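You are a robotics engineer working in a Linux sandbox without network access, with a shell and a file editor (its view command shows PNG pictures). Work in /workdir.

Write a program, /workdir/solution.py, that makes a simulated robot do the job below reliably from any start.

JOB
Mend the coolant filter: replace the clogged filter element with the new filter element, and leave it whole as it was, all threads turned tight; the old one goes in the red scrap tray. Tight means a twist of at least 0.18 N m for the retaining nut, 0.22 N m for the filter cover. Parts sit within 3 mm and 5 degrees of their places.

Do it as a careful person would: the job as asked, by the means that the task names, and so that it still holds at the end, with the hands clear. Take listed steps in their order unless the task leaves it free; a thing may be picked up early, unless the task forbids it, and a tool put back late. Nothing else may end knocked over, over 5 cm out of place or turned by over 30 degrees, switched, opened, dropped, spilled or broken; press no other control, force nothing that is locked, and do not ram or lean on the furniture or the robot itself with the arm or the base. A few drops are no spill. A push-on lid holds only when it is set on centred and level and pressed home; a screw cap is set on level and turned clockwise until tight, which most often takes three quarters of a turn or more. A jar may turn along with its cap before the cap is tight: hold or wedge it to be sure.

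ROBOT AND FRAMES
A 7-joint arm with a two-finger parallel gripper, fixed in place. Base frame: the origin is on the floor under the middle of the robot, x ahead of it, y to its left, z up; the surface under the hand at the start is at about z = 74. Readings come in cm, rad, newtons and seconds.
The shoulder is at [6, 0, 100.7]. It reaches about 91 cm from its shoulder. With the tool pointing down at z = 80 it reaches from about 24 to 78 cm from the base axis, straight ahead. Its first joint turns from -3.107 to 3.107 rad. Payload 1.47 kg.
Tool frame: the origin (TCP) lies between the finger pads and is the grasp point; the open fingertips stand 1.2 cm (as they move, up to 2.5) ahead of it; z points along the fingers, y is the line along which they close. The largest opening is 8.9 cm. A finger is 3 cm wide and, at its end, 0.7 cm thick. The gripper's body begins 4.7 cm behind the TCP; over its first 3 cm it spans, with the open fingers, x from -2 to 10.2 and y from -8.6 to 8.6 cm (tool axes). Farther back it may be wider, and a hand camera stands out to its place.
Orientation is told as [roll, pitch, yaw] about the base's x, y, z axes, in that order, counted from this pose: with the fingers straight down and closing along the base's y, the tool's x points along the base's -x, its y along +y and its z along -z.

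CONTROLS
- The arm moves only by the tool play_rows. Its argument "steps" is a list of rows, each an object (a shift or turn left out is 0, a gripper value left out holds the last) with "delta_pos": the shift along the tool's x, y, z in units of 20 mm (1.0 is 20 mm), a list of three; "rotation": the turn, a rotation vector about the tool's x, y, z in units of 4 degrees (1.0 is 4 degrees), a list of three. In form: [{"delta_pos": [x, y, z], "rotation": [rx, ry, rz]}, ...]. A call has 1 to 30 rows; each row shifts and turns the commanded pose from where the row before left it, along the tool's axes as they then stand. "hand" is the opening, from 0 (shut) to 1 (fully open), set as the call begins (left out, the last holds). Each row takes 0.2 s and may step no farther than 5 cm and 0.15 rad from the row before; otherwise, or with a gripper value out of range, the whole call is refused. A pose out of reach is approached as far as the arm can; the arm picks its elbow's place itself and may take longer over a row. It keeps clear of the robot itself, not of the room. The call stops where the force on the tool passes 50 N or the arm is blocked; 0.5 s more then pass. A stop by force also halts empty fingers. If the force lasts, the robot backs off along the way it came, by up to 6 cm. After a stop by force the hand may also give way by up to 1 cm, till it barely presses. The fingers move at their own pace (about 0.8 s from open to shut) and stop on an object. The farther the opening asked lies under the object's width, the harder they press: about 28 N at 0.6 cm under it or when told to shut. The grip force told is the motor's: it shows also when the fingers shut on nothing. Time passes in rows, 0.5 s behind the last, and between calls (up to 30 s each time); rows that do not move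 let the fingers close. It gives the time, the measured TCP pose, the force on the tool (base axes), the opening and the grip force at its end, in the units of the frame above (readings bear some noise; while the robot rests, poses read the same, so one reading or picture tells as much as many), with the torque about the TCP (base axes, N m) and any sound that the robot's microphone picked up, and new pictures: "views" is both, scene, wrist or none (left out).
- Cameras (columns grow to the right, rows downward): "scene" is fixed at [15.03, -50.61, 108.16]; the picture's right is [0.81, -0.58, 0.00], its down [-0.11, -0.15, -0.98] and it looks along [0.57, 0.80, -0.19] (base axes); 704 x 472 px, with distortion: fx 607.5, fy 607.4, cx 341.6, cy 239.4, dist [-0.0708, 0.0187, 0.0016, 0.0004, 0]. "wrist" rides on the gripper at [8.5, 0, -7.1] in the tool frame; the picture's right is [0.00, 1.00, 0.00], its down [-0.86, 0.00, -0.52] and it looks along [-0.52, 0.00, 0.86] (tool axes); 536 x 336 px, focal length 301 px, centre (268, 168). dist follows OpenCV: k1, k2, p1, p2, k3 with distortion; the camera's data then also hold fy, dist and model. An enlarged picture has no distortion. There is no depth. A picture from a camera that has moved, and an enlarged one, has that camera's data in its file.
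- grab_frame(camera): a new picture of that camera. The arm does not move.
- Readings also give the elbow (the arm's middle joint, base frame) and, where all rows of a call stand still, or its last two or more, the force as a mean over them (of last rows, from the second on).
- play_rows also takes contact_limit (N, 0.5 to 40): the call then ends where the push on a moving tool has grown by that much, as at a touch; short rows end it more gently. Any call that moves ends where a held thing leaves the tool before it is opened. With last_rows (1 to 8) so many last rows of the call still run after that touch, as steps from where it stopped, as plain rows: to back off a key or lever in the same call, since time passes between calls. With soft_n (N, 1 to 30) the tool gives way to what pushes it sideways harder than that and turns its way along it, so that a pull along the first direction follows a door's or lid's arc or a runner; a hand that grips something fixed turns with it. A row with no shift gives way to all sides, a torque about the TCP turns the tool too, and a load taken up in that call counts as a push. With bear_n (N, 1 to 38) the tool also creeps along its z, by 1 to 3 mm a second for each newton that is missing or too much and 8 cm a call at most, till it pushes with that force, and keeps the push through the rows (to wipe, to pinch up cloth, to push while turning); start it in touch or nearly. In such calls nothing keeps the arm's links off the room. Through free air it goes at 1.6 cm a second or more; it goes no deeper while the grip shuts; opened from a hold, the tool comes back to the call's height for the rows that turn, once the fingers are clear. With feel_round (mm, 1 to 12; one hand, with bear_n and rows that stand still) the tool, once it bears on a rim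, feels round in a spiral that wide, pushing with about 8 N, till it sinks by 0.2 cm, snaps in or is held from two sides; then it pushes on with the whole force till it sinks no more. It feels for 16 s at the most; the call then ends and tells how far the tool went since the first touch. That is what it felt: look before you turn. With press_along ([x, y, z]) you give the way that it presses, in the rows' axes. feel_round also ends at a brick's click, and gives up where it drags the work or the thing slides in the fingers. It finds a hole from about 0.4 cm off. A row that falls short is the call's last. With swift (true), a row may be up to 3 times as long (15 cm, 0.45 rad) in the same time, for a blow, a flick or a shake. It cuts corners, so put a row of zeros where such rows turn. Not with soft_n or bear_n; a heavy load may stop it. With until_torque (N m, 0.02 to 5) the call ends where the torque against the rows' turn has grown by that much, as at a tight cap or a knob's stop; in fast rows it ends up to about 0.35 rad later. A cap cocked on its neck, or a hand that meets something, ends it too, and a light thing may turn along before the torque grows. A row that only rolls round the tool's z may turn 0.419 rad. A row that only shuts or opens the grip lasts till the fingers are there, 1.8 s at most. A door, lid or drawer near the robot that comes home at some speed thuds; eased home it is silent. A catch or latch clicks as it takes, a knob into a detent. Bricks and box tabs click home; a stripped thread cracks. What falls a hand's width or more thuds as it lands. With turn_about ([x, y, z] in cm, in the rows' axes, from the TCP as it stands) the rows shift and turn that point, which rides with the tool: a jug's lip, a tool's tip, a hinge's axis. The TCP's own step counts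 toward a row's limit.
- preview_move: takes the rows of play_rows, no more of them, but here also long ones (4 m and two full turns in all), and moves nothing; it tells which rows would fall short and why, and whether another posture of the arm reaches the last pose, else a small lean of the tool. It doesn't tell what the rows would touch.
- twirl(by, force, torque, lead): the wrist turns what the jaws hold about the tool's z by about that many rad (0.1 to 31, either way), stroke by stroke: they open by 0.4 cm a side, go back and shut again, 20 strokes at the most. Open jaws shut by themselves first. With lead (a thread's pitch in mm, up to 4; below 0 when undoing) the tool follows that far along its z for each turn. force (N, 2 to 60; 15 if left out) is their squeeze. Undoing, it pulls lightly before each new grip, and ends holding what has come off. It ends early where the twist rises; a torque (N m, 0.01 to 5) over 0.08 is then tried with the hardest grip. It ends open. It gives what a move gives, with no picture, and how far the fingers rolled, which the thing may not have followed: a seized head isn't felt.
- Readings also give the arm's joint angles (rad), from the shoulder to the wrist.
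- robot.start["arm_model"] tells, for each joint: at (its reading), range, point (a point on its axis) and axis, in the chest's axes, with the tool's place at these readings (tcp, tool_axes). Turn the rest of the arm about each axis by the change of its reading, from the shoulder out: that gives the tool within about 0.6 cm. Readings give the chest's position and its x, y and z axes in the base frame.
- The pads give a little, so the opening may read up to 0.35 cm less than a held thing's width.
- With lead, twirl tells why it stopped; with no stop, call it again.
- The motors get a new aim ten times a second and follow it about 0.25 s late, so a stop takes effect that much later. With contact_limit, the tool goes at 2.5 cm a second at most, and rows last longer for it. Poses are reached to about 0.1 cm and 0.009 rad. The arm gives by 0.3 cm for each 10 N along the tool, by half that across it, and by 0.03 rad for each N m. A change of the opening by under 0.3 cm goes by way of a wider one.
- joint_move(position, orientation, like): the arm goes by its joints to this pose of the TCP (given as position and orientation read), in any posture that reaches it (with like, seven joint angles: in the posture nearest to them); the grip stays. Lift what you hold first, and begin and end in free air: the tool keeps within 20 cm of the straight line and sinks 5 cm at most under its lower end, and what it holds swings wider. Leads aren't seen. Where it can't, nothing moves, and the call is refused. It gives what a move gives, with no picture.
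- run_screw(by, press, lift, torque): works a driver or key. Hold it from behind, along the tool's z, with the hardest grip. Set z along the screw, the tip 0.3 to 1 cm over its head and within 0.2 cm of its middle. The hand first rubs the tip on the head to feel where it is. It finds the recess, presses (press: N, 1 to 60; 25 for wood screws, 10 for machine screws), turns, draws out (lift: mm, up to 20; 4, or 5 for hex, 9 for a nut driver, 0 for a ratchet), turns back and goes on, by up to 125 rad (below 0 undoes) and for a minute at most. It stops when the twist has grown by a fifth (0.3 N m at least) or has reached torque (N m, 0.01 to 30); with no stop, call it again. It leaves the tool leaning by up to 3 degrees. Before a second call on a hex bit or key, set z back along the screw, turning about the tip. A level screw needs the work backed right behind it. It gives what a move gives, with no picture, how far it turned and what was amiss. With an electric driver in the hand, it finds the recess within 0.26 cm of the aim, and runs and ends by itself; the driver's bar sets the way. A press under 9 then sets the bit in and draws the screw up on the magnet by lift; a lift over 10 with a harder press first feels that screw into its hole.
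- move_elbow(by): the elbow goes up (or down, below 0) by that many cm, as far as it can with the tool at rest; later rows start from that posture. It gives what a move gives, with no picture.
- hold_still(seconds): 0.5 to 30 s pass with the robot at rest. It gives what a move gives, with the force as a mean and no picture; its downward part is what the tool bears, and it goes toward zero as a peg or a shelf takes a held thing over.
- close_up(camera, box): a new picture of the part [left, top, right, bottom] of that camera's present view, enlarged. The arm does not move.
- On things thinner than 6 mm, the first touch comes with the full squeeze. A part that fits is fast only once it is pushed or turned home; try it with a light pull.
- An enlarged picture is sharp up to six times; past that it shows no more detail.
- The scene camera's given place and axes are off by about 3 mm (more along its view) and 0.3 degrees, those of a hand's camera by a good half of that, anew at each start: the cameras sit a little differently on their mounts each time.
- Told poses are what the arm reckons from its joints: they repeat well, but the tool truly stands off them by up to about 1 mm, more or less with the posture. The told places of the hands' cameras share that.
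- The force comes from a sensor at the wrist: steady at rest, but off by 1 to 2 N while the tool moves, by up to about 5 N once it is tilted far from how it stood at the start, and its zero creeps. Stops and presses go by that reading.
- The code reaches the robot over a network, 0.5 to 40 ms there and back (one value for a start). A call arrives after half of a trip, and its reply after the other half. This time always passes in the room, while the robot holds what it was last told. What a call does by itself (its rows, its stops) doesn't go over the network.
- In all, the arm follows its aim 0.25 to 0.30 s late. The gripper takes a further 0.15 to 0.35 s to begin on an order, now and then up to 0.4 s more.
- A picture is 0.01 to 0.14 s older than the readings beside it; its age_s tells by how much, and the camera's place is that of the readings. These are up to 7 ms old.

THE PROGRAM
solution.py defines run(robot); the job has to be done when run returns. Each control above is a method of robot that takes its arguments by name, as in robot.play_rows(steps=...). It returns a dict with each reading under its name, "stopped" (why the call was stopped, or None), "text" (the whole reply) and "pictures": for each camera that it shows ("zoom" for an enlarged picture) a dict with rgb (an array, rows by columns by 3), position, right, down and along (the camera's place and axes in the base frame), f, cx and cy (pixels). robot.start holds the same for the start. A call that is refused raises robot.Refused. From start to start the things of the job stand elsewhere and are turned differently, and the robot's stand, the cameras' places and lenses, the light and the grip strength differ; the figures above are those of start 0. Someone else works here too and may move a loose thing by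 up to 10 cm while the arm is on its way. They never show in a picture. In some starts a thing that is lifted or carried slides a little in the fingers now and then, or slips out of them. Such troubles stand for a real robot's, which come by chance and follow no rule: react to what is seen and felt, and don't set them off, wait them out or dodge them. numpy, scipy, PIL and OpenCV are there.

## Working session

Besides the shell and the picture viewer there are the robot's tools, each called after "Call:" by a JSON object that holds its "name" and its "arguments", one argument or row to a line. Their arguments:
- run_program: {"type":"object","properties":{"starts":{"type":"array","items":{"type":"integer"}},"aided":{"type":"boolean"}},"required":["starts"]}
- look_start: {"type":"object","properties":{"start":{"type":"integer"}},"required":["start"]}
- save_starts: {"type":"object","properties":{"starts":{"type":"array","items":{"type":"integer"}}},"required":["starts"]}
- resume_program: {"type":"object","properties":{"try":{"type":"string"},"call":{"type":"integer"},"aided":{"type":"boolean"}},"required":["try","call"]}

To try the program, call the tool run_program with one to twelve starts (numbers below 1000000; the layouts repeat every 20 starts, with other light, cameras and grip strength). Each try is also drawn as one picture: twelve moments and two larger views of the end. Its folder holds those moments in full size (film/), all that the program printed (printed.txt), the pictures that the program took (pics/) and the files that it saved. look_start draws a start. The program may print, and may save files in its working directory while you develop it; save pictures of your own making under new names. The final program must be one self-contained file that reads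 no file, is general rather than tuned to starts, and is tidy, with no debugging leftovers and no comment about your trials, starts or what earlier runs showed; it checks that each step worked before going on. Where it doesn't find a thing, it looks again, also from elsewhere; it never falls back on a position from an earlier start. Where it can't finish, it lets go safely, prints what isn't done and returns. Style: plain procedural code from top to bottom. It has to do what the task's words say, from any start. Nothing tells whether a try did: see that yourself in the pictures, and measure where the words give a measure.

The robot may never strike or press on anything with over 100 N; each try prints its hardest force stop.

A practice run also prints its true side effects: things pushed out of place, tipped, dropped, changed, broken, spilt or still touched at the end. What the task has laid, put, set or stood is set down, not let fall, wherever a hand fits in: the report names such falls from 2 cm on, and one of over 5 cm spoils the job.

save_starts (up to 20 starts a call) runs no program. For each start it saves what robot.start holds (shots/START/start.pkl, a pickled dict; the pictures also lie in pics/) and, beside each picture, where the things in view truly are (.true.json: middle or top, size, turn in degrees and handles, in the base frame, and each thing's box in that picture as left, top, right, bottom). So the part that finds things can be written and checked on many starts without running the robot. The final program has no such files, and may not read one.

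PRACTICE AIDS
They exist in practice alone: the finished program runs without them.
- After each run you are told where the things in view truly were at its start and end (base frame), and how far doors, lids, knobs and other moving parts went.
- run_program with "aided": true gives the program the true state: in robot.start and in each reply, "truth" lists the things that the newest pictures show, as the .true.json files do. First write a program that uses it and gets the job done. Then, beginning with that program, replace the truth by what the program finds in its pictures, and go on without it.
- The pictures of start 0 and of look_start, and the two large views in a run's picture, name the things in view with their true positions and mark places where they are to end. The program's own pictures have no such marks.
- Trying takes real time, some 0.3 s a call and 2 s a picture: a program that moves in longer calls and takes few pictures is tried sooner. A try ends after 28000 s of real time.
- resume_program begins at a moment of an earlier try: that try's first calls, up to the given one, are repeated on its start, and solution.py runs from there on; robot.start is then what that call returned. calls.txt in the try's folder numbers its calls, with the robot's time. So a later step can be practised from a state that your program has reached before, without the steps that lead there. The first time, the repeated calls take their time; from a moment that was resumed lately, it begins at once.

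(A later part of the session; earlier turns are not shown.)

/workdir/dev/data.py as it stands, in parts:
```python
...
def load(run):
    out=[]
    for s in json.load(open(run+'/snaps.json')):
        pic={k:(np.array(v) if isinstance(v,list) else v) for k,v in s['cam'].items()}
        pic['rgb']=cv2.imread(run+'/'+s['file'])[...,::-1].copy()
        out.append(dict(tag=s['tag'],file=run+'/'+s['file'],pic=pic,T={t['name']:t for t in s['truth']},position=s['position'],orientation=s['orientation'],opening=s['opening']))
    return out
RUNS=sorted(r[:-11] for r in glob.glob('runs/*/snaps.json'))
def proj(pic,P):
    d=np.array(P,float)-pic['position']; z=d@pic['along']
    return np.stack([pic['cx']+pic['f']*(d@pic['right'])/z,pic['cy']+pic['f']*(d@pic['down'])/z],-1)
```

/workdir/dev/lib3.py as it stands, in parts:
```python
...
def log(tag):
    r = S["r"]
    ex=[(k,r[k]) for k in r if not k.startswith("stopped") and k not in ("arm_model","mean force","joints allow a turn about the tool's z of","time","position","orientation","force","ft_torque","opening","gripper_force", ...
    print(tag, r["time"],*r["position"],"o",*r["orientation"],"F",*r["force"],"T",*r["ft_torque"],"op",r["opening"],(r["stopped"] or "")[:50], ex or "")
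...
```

```bash
cd /workdir && cat dev/lib3.py dev/a3.py dev/data.py dev/mont.py
```

```text
import numpy as np
from scipy.spatial.transform import Rotation as Rot
DOWN = np.diag([-1.0, 1.0, -1.0])
S = {}
class Lost(Exception): pass
def measured():
    r = S["r"]
    return np.array(r["position"], float), Rot.from_euler("xyz", r["orientation"]).as_matrix() @ DOWN
def begin(robot):
    S["robot"] = robot; S["r"] = robot.start
    S["p"], S["R"] = measured()
def down(yaw): return Rot.from_euler("z", yaw).as_matrix() @ DOWN
def log(tag):
    r = S["r"]
    ex=[(k,r[k]) for k in r if not k.startswith("stopped") and k not in ("arm_model","mean force","joints allow a turn about the tool's z of","time","position","orientation","force","ft_torque","opening","gripper_force","joint angles","elbow","chest position","chest axes","text","pictures","truth")]
    print(tag, r["time"],*r["position"],"o",*r["orientation"],"F",*r["force"],"T",*r["ft_torque"],"op",r["opening"],(r["stopped"] or "")[:50], ex or "")
def play(poses, still=0, **kw):
    rows = []; p, R = S["p"], S["R"]
    for q, Q in poses:
        d = np.round(R.T @ (q - p), 2); rv = np.round(Rot.from_matrix(R.T @ Q).as_rotvec(), 3)
        rows.append({"delta_pos": (d / 2).tolist(), "rotation": (np.degrees(rv) / 4).tolist()})
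        p = p + R @ d; R = R @ Rot.from_rotvec(rv).as_matrix()
    r = S["r"] = S["robot"].play_rows(steps=rows + [{}] * still, **kw)
    S["p"], S["R"] = p, R
    if r["stopped"] and "left the tool" in r["stopped"] and not S.get("lost"):
        S["lost"]=True; S["p"], S["R"] = measured(); raise Lost()
    if r["stopped"] or "soft_n" in kw or "bear_n" in kw:
        S["p"], S["R"] = measured()
    return r
def move(p=None, turn=0.0, step=3.0, rate=None, **kw):
    p0, R0 = S["p"], S["R"]; p = p0 if p is None else np.array(p, float)
    d = np.linalg.norm(p - p0)
    rate = rate or (0.4 if d < 0.4 else 0.14)
    n = int(max(1, np.ceil(d / step), np.ceil(abs(turn) / rate)))
    poses = [(p0 + (p - p0) * k / n, Rot.from_euler("z", turn * k / n).as_matrix() @ R0) for k in range(1, n + 1)]
    for i in range(0, n, 28):
        r = play(poses[i:i + 28], **kw)
        if r["stopped"]: break
    return r
def by(dx, dy, dz, **kw): return move(S["p"] + [dx, dy, dz], **kw)
def hand(cm, **kw): return play([], still=1, hand=cm / 8.9, **kw)
def level():
    R = S["R"]; yaw = np.arctan2(-R[1, 0], -R[0, 0])
    return play([(S["p"], down(yaw))])
def settle(p):
    for _ in range(3):
        S["p"], S["R"] = measured()
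        R = S["R"]; yaw = np.arctan2(-R[1, 0], -R[0, 0])
        if np.linalg.norm(S["p"] - p) < 0.06 and R[2,2] < -np.cos(0.005): break
        play([(np.array(p, float), down(yaw))]) if np.linalg.norm(S["p"] - p) < 4 else move(p)
def truth(name, cam="wrist"):
    for t in S["robot"].grab_frame(camera=cam)["truth"]:
        if t["name"] == name: return t["centre"], t["yaw"], t["tilt"]
import json
SNAPS=[]
def wrap(a): return (a+np.pi)%(2*np.pi)-np.pi
def j7(): return S["r"]["joint angles"][6]
def heading(): return np.arctan2(S["R"][1,0],S["R"][0,0])
def az(p): return np.arctan2(p[1],p[0]-6)
def turn_for(h,p):
    w=j7()+wrap(az(p)-az(S["p"]))
    t=wrap(h-heading())
    return t+(w-t-wrap(w-t)), wrap(w-t)
def snap(tag,cam="wrist"):
    r=S["robot"].grab_frame(camera=cam)
    pic=r["pictures"][cam]
    from PIL import Image
    n=len(SNAPS)
    Image.fromarray(pic["rgb"]).save(f"snap{n:02d}_{tag}.png")
    SNAPS.append(dict(tag=tag,file=f"snap{n:02d}_{tag}.png",cam={k:np.array(v).tolist() for k,v in pic.items() if k!="rgb"},truth=r["truth"],position=S["r"]["position"],orientation=S["r"]["orientation"],opening=S["r"]["opening"]))
    json.dump(SNAPS,open("snaps.json","w"))
    for t in r["truth"]:
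        old=K.get(t["name"])
        K[t["name"]]=t
    return {t["name"]:t for t in r["truth"]}
K={}
def where(n): return np.array(K[n].get("centre",K[n].get("top")),float)
def travel(p,h=None,z=100.0,**kw):
    p=np.array(p,float)
    z=max(z,p[2]) 
    if S["p"][2]<z-0.5:
        r=move([*S["p"][:2],z],**kw); kw.pop("hand",None)
        if r["stopped"]: log("STOP up"); return False
    t=0 if h is None else turn_for(h,p)[0]
    while abs(t)>1.5:
        tt=t-np.sign(t)*1.0
        r=move(turn=tt,**kw); t-=tt; kw.pop("hand",None)
        if r["stopped"]: log("STOP turn"); return False
    r=move([p[0],p[1],z],turn=t,step=4,**kw)
    if r["stopped"]: log("STOP over"); return False
    if z>p[2]:
        r=move(p)
        if r["stopped"]: log("STOP down"); return False
    return True
def best_heading(p,avoid):
    best=None
    for h in np.arange(-np.pi,np.pi,0.1):
        t,w=turn_for(h,p)
        if abs(w)>2.65: continue
        c=np.array(p[:2])+8.5*np.array([np.cos(h),np.sin(h)])
        clear=min([np.linalg.norm(c-a[:2]) for a in avoid]+[9])
        s=clear+2*np.cos(h-S["front"])-0.05*abs(t)
        if best is None or s>best[0]: best=(s,h)
    return best[1]
def inhand(n,tag):
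    T=snap(tag); p,R=measured()
    if n in T:
        d=np.round(R.T@(where(n)-p),2); z0={"filter cover":4.4,"retaining nut":2.1}.get(n,2.8)
        if np.linalg.norm(d-[0,0,z0])>0.2 or T[n]["tilt"]>1: print(tag,n,"SLID",d,"tilt",T[n]["tilt"],"op",S["r"]["opening"],S["r"]["time"])
    else: print(tag,"not seen",S["r"]["opening"])
def others(*ns): return [where(n) for n in ns]
def unscrew(axis,z,width,pitch,turns):
    hand(width+1.6)
    move(turn=j7()-2.5)
    move([*axis,z],step=1.5,contact_limit=8); settle(np.array([*axis,z]))
    done=0
    for k in range(12):
        hand(0)
        if k==0 and FINE:
            L=[move(turn=0.025)["ft_torque"][2] for i in range(8)]; print("loosen",L); move(turn=-0.0)
        r=move(S["p"]+[0,0,pitch*5/6.283],turn=5.0); done+=5
        if r["stopped"]: log("STOP stroke")
        if done>turns*6.283:
            z0=r["position"][2]
            r=by(0,0,0.4,still=1); 
            if r["position"][2]-z0>0.2: pass; return True
            by(0,0,-0.4)
        hand(width+1.4); move(turn=-5.0)
def set_down(p,width,h,n):
    if not travel([p[0],p[1],p[2]+2.0],h,z=S["p"][2]): return False
    inhand(n,"low")
    by(0,0,-3.0,step=0.2,contact_limit=3); 
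    hand(width+2.2); by(0,0,10,still=1); snap("left")
    return True
def pick(n,top,dz,width,avoid):
    for k in range(4):
        c=where(n); h=best_heading(c,avoid)
        travel([c[0],c[1],top+8],h,z=97,hand=min(1,(width+2.6)/8.9))
        play([],still=1); snap("hover")
        if np.linalg.norm(where(n)-c)>0.3: print("MOVED",n,c,where(n),K[n]["tilt"]); continue
        r=move([c[0],c[1],top+dz],step=1,contact_limit=4); settle(np.array([c[0],c[1],top+dz])); snap("around")
        if np.linalg.norm(where(n)-c)>0.3: print("MOVED late",n,c,where(n),K[n]["tilt"]); continue
        hand(0); 
        return True
def screw(n,axis,zhover,zseat,width,pitch,turns,tq):
    p=np.array([*axis,zhover]); travel(p,z=S["p"][2]); move(turn=j7()+2.5); settle(p); inhand(n,"over")
    move([*axis,zseat-0.5],step=0.3,contact_limit=5,soft_n=1); print("touch",S["p"][2],end="; ")
    by(0,0,-0.15)
    done=0
    for k in range(12):
        near=done+5>turns*6.283-1
        r=move(S["p"]-[0,0,pitch*5/6.283],turn=-5.0,**(dict(rate=0.17,until_torque=0.1) if near else {})); done+=5
        if k==0:
            by(0,0,0.45,still=1); by(0,0,-0.3)
        if r["stopped"]:
            pass
            L=[]
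            for i in range(24):
                r=move(turn=-0.04); L.append(r["ft_torque"][2])
                if L[-1]>tq or (i>4 and max(L[-4:])<0.07): break
            print(done,L[-1],end="; ")
            if L[-1]>tq:
                if FINE:
                    print("back",[move(turn=0.025)["ft_torque"][2] for i in range(10)],truth(n))
                    print("again",[move(turn=-0.025)["ft_torque"][2] for i in range(11)],truth(n))
                break
        hand(width+1.4); move([*axis,S["p"][2]],turn=j7()+2.5,rate=0.4); hand(0)
    hand(width+2); by(0,0,9,still=1); snap("done")
FINE=False
def job(robot):
    begin(robot)
    for t in robot.start["truth"]: K[t["name"]]=t
    snap("scene0","scene")
    F=where("filter cover"); axis=F[:2]
    S["front"]=np.radians(K["filter cover"]["yaw"]-90)
    u=np.array([np.cos(S["front"]),np.sin(S["front"])]); v=np.array([-u[1],u[0]])
    p=np.array([*(axis+15*u),113]); travel(p,best_heading(p,[]),z=113); play([],still=1); snap("survey")
    h=best_heading(F,[])
    travel([*axis,105],h); play([],still=1); snap("cal")
    travel([*axis,97],h,z=97); play([],still=1); snap("cal")
    t=np.sign(j7())*2.1
    for i in range(2): move(turn=t,still=1); snap("cal")
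    hand(2.7); move([*axis,92.5]); by(0,0,-2,step=0.1,contact_limit=2); pass; by(0,0,3)
    N=where("filter element")
    spots=[axis+a*u+b*v for a,b in ((16,-14),(16,2),(16,18),(14,-28),(0,20),(0,34))]
    spots=[s for s in spots if np.linalg.norm(s-N[:2])>14]
    tray=where("red scrap tray")
    if unscrew(axis,87.9,5.9,0.2,3.0):
        by(0,0,11,step=1.5); inhand("filter cover","lifted")
        set_down([*spots[0],83.9],5.9,best_heading(np.array([*spots[0],0]),[F,N]),"filter cover")
    travel([*axis,95],z=97); play([],still=1); snap("nut_on")
    if unscrew(axis,88.2,2.7,0.125,6.0):
        by(0,0,5,step=1.5); inhand("retaining nut","lifted")
        set_down([*spots[1],77.0],2.7,best_heading(np.array([*spots[1],0]),others("filter cover","filter element")+[F]),"retaining nut")
    pick("clogged filter element",85.2,-0.8,4.0,[])
    by(0,0,12,step=1.5); inhand("clogged filter element","lifted")
    set_down([tray[0],tray[1],80.8],4.0,best_heading(tray,others("filter cover")),"clogged filter element")
    pick("filter element",81.2,-0.8,4.0,others("filter cover")+[F])
    by(0,0,16,step=2); inhand("filter element","lifted")
    travel([*axis,94.7],z=97); settle(np.array([*axis,94.7])); inhand("filter element","over")
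    move([*axis,89.2],step=0.2,contact_limit=12,soft_n=1)
    move([*S["p"][:2],83.8],step=0.5,contact_limit=6,soft_n=1)
    hand(6); by(0,0,8,still=1); snap("new_on")
    pick("retaining nut",75.8,1.2,2.7,others("filter cover")+[F])
    by(0,0,16,step=2); inhand("retaining nut","lifted")
    screw("retaining nut",axis,91,88.2,2.7,0.125,6.0,0.28)
    pick("filter cover",85.0,-1.1,5.9,[F])
    by(0,0,16,step=2); inhand("filter cover","lifted")
    screw("filter cover",axis,98.2,87.9,5.9,0.2,3.0,0.32)

def run(robot):
    try: job(robot)
    except Lost:
        log("LOST"); p=S["p"].copy(); play([],still=5); snap("lost"); snap("lost_scene","scene")
        move([*p[:2],104],hand=1,still=1); snap("lost_high")
        for n,t in K.items():
            if "centre" in t and t["centre"][2]<82 and n not in ("scrap tray",): print(n,t["centre"],t["yaw"],t["tilt"])
        for n in ("retaining nut","filter element","clogged filter element","filter cover"):
            if K[n]["tilt"]>20:
                c=where(n)
                if c[2]>73 and np.hypot(*c[:2])<72:
                    travel([*c[:2],98],z=104); play([],still=1); snap("lost_near")
                    move(turn=np.sign(j7())*1.5,still=1); snap("lost_near")
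import json,glob,numpy as np,cv2
from scipy.spatial.transform import Rotation as Rot
DOWN=np.diag([-1.,1,-1])
def load(run):
    out=[]
    for s in json.load(open(run+'/snaps.json')):
        pic={k:(np.array(v) if isinstance(v,list) else v) for k,v in s['cam'].items()}
        pic['rgb']=cv2.imread(run+'/'+s['file'])[...,::-1].copy()
        out.append(dict(tag=s['tag'],file=run+'/'+s['file'],pic=pic,T={t['name']:t for t in s['truth']},position=s['position'],orientation=s['orientation'],opening=s['opening']))
    return out
RUNS=sorted(r[:-11] for r in glob.glob('runs/*/snaps.json'))
def proj(pic,P):
    d=np.array(P,float)-pic['position']; z=d@pic['along']
    return np.stack([pic['cx']+pic['f']*(d@pic['right'])/z,pic['cy']+pic['f']*(d@pic['down'])/z],-1)
import sys,cv2,glob,numpy as np,os
# usage: mont.py out cols width files...
out,cols,w=sys.argv[1],int(sys.argv[2]),int(sys.argv[3])
fs=sys.argv[4:]
h=int(w*0.675)
rows=(len(fs)+cols-1)//cols
c=np.zeros((rows*h,cols*w,3),np.uint8)
for k,f in enumerate(fs):
    i=cv2.imread(f); s=min(w/i.shape[1],h/i.shape[0]); i=cv2.resize(i,None,fx=s,fy=s,interpolation=cv2.INTER_AREA)[:h,:w]
    cv2.putText(i,f.split('/')[-3][:14]+' '+os.path.basename(f)[:-4] if f.count('/')>1 else f,(3,14),0,0.45,(0,255,255),1)
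    c[(k//cols)*h:(k//cols)*h+i.shape[0],(k%cols)*w:(k%cols)*w+i.shape[1]]=i
cv2.imwrite(out,c)
```

```bash
cd /workdir && python -c "import cv2,numpy,scipy,sys;print(cv2.__version__,numpy.__version__,scipy.__version__,sys.version)"; ls runs/014_start3; python dev/mont.py /tmp/m.png 4 480 runs/014_start3/snap*.png
```

```text
4.12.0 2.3.5 1.16.1 3.13.15 (main, Aug  5 2026, 12:25:43) [GCC 15.3.0]
calls.txt
film
film.png
pics
printed.txt
snap00_scene0.png
snap01_survey.png
snap02_cal.png
snap03_cal.png
snap04_cal.png
snap05_cal.png
snap06_lifted.png
snap07_low.png
snap08_left.png
snap09_nut_on.png
snap10_lifted.png
snap11_low.png
snap12_left.png
snap13_hover.png
snap14_around.png
snap15_lifted.png
snap16_low.png
snap17_left.png
snap18_hover.png
snap19_around.png
snap20_lifted.png
snap21_over.png
snap22_new_on.png
snap23_hover.png
snap24_around.png
snap25_lifted.png
snap26_over.png
snap27_done.png
snap28_hover.png
snap29_around.png
snap30_lifted.png
snap31_over.png
snap32_done.png
snaps.json
solution.py
```

View /tmp/m.png

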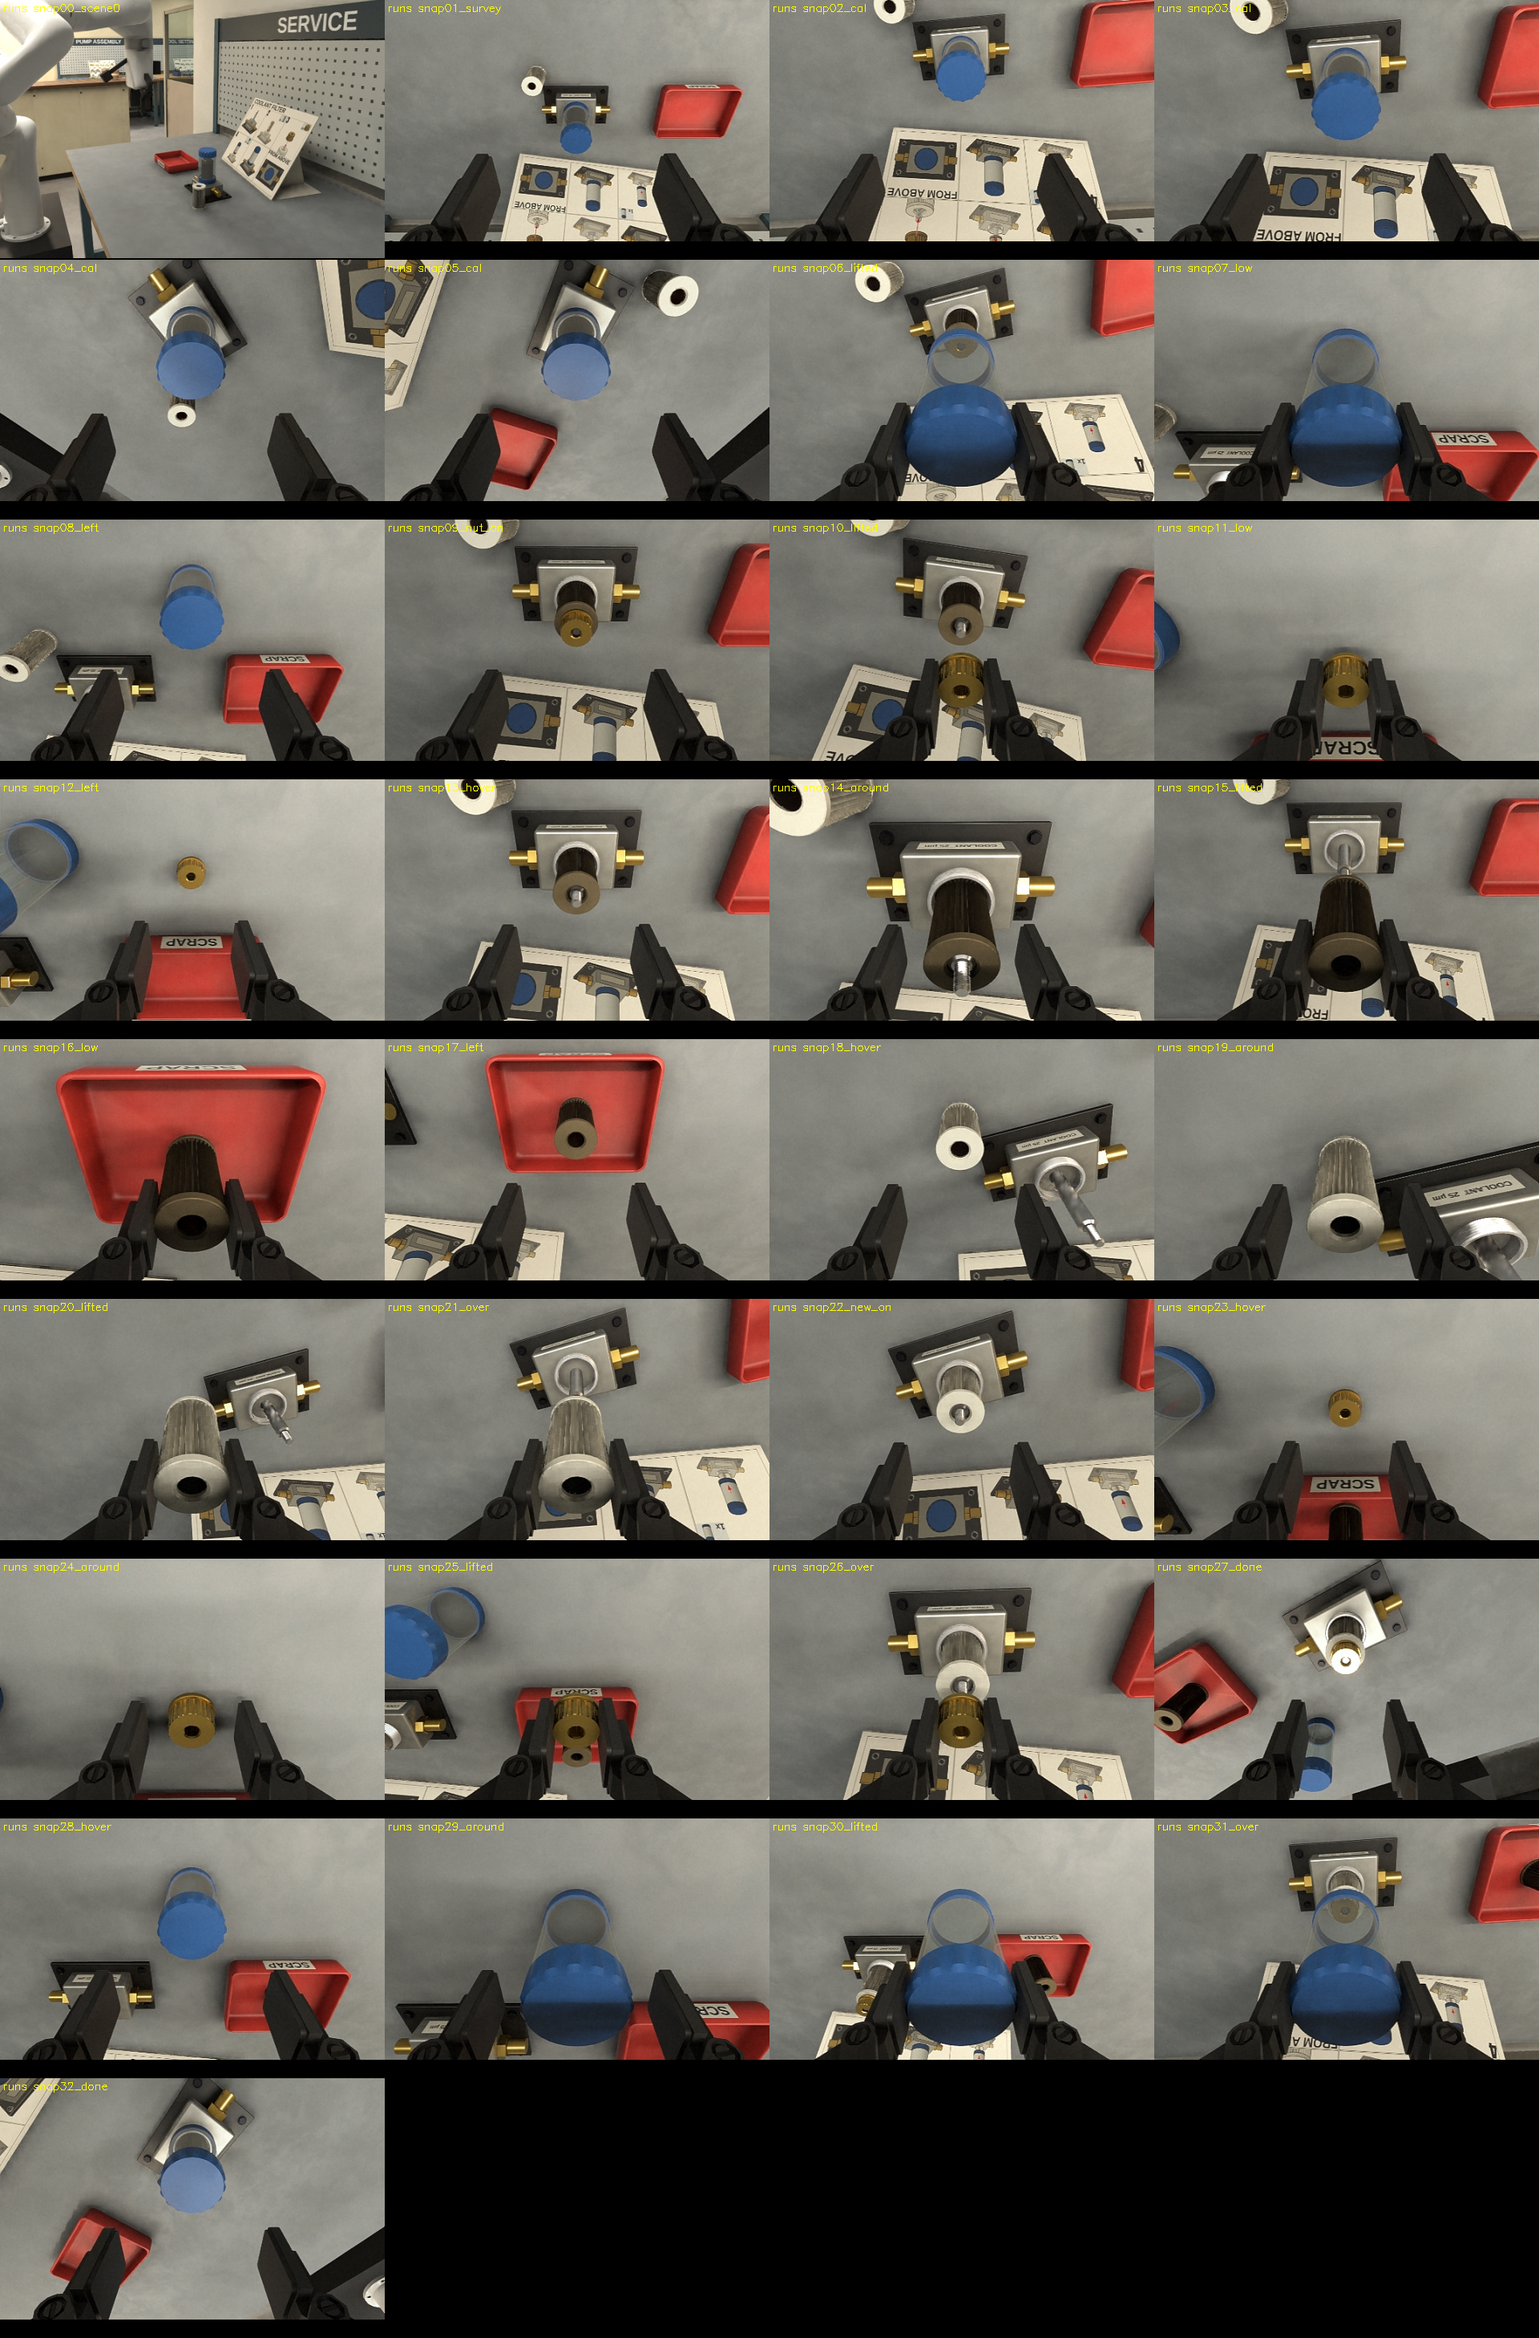

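```bash
cd /workdir && python dev/mont.py /tmp/m.png 4 480 runs/01[345]_*/snap01_survey.png; python dev/mont.py /tmp/m2.png 5 380 shots/*/pics/*wrist.png; ls shots/0 shots/0/pics
```

```text
shots/0:
pics
start.pkl

shots/0/pics:
000_scene.json
000_scene.png
000_scene.true.json
000_wrist.json
000_wrist.png
000_wrist.true.json
```

View /tmp/m.png

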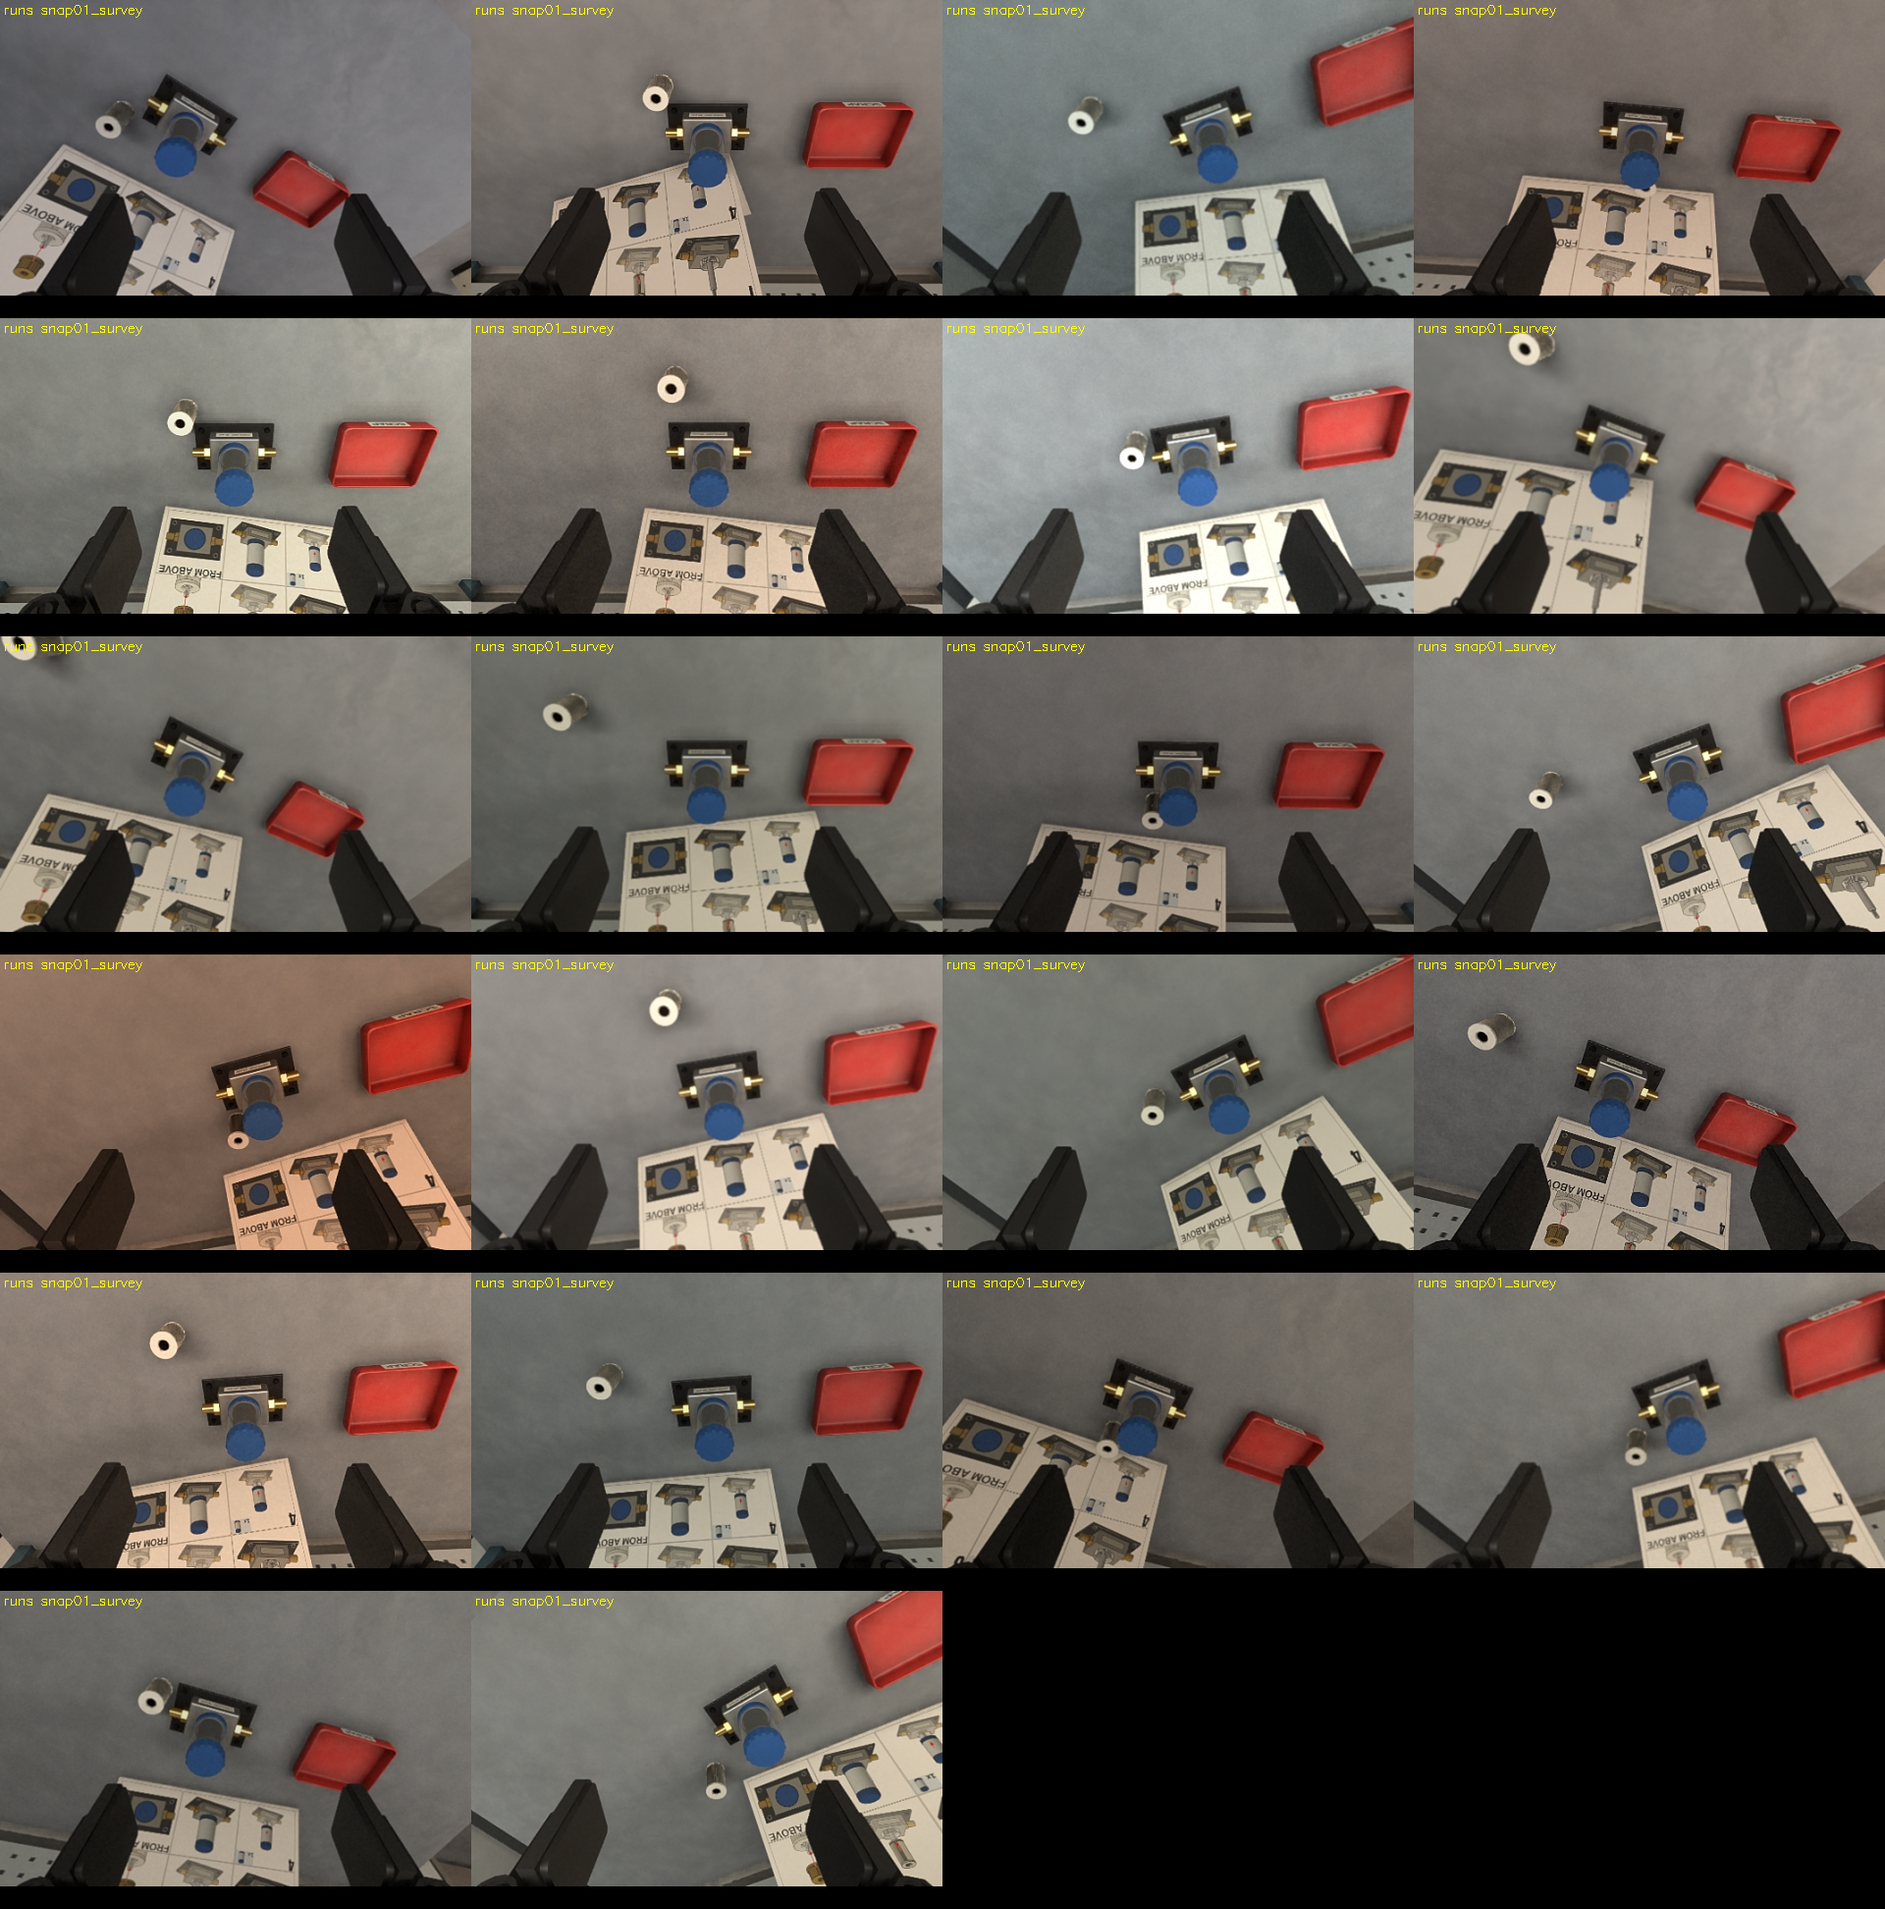

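```bash
cd /workdir && cat > dev/col.py <<'EOF'
import sys; sys.path.insert(0,'dev')
from data import *
import pickle
SEC={"filter cover":[(0,1.5,2.8,0),(8.8,11,2.9,1)],
"filter element":[(0,.5,2,2),(.5,6.7,1.9,3),(6.7,7.2,2,2),(-.01,7.21,.75,4)],
"clogged filter element":[(0,.5,2,5),(.5,6.7,1.9,6),(6.7,7.2,2,5),(-.01,7.21,.75,4)],
"retaining nut":[(0,.3,1.5,7),(.3,1.8,1.33,7),(-.01,1.81,.42,8)]}
H={"filter cover":11,"filter element":7.2,"clogged filter element":7.2,"retaining nut":1.8}
names=["","blue","white","pleat","hole","brown","dirty","brass","nuthole"]
def hit(sec,o,d):
    best=np.full(d.shape[:-1],np.inf); mat=np.zeros(d.shape[:-1],np.uint8)
    a=d[...,0]**2+d[...,1]**2; b=d[...,0]*o[0]+d[...,1]*o[1]
    for z0,z1,r,m in sec:
        q=b*b-a*(o[0]**2+o[1]**2-r*r); s=np.sqrt(np.maximum(q,0))
        ta,tb=(z0-o[2])/d[...,2],(z1-o[2])/d[...,2]
        e=np.maximum(np.minimum(ta,tb),(-b-s)/a); l=np.minimum(np.maximum(ta,tb),(-b+s)/a)
        ok=(q>0)&(e<l)&(e<best); best[ok]=e[ok]; mat[ok]=m
    return mat
D={k:[] for k in names[1:]}; refs=[]
for run in RUNS:
    S=load(run); sv=[s for s in S if s['tag']=='survey'][0]
    lg=np.log(sv['pic']['rgb'].astype(np.float32)+8); wb=np.median(lg[:200].reshape(-1,3),0)
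    rr=[]
    for s in S:
        if 'scene' in s['tag']: continue
        p=s['pic']; I=np.log(cv2.GaussianBlur(p['rgb'].astype(np.float32),(0,0),.8)+8)-wb
        L=I.mean(2); a=I[...,0]-I[...,1]; b=I[...,2]-I[...,1]
        g=(np.hypot(a,b)<.08)&(L>-.6); ref=np.median(L[g]); rr.append(ref)
        y,x=np.mgrid[:336,:536]
        d=p['along']+((x-p['cx'])/p['f'])[...,None]*p['right']+((y-p['cy'])/p['f'])[...,None]*p['down']
        for n,t in s['T'].items():
            if n not in SEC or t['tilt']>3: continue
            if s['tag'] not in('survey','cal','hover','left','nut_on','new_on','around','done'): continue
            if n!='filter cover' and 'filter cover' in s['T'] and np.hypot(*(np.array(t['centre'])-s['T']['filter cover']['centre'])[:2])<10: continue
            if 'element' in n and 'retaining nut' in s['T'] and np.hypot(*(np.array(t['centre'])-s['T']['retaining nut']['centre'])[:2])<1: continue
            u=proj(p,t['centre'])
            if not(20<u[0]<516 and 10<u[1]<200 or abs(u[0]-268)<20): continue
            m=hit(SEC[n],p['position']-(np.array(t['centre'])-[0,0,H[n]/2]),d)
            for k in np.unique(m)[1:]:
                e=cv2.erode((m==k).astype(np.uint8),np.ones((5,5)))>0
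                if e.sum()>3:
                    v=np.stack([L[e]-ref,a[e],b[e]],1); D[names[k]].append(v[np.random.randint(len(v),size=60)])
    print(run[5:],np.exp(wb).round(),np.round([min(rr),max(rr)],2),end=' | ')
print()
for k,v in D.items():
    v=np.concatenate(v); print(k,len(v)); print(np.percentile(v,[2,10,25,50,75,90,98],axis=0).T.round(2))
pickle.dump(D,open('/tmp/col.pkl','wb'))
EOF
python dev/col.py
```

```text
013_start0 [117. 115. 119.] [-0.14  0.11] | 013_start16 [137. 128. 122.] [-0.24  0.02] | 014_start1 [127. 132. 132.] [-0.23 -0.01] | 014_start2 [125. 114. 108.] [-0.16  0.02] | 014_start3 [148. 145. 137.] [-0.16  0.13] | 014_start4 [145. 133. 125.] [-0.17  0.12] | 014_start5 [175. 179. 178.] [-0.14  0.  ] | 014_start6 [147. 142. 136.] [-0.26  0.05] | 014_start7 [129. 126. 120.] [-0.3 -0. ] | 014_start8 [118. 116. 109.] [-0.04  0.17] | 015_start10 [110. 105. 101.] [-0.02  0.16] | 015_start11 [142. 138. 133.] [-0.2   0.03] | 015_start12 [144. 115.  98.] [-0.19  0.14] | 015_start13 [153. 145. 139.] [-0.11  0.  ] | 015_start14 [123. 123. 117.] [-0.14  0.06] | 015_start15 [119. 115. 112.] [-0.21  0.11] | 015_start17 [147. 132. 121.] [-0.22  0.06] | 015_start18 [114. 114. 110.] [-0.2   0.02] | 015_start19 [111. 105.  99.] [-0.18  0.04] | 015_start20 [130. 126. 120.] [-0.18  0.09] | 015_start25 [116. 113. 109.] [-0.2   0.04] | 015_start9 [136. 135. 128.] [-0.23  0.14] | 016_start10 [110. 105. 101.] [-0.02  0.16] | 
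blue 11400
[[-1.04 -0.61 -0.42 -0.3  -0.22 -0.07  0.01]
 [-0.52 -0.5  -0.48 -0.44 -0.24 -0.17 -0.09]
 [ 0.15  0.27  0.33  0.43  0.45  0.45  0.46]]
white 7920
[[-0.53  0.02  0.39  0.49  0.53  0.58  0.61]
 [-0.02  0.    0.01  0.02  0.03  0.03  0.04]
 [-0.1  -0.08 -0.07 -0.07 -0.06 -0.05  0.01]]
pleat 7920
[[-1.16 -0.72 -0.5  -0.38 -0.26 -0.15 -0.  ]
 [-0.2   0.03  0.04  0.05  0.06  0.06  0.08]
 [-0.15 -0.13 -0.12 -0.11 -0.1  -0.09  0.29]]
hole 11460
[[-2.53 -2.29 -2.09 -1.51 -0.38  0.08  0.47]
 [-0.06 -0.    0.02  0.04  0.08  0.27  0.54]
 [-0.27 -0.18 -0.13 -0.08 -0.04 -0.01  0.05]]
brown 3840
[[-1.67 -1.23 -0.69 -0.4  -0.33 -0.29 -0.09]
 [ 0.01  0.09  0.12  0.13  0.14  0.15  0.29]
 [-0.3  -0.28 -0.27 -0.26 -0.24 -0.18 -0.03]]
dirty 3840
[[-2.38 -1.8  -1.63 -1.51 -1.4  -1.31 -1.  ]
 [ 0.1   0.13  0.16  0.19  0.24  0.29  0.39]
 [-0.35 -0.31 -0.28 -0.24 -0.21 -0.17 -0.08]]
brass 5880
[[-0.99 -0.76 -0.61 -0.48 -0.4   0.36  0.68]
 [-0.06  0.05  0.19  0.2   0.22  0.26  0.31]
 [-0.9  -0.74 -0.7  -0.67 -0.58 -0.26 -0.  ]]
nuthole 5880
[[-2.42 -2.09 -1.89 -1.42 -0.61  0.07  0.68]
 [-0.05  0.02  0.15  0.23  0.3   0.36  0.45]
 [-0.94 -0.79 -0.68 -0.51 -0.17 -0.03  0.05]]
```

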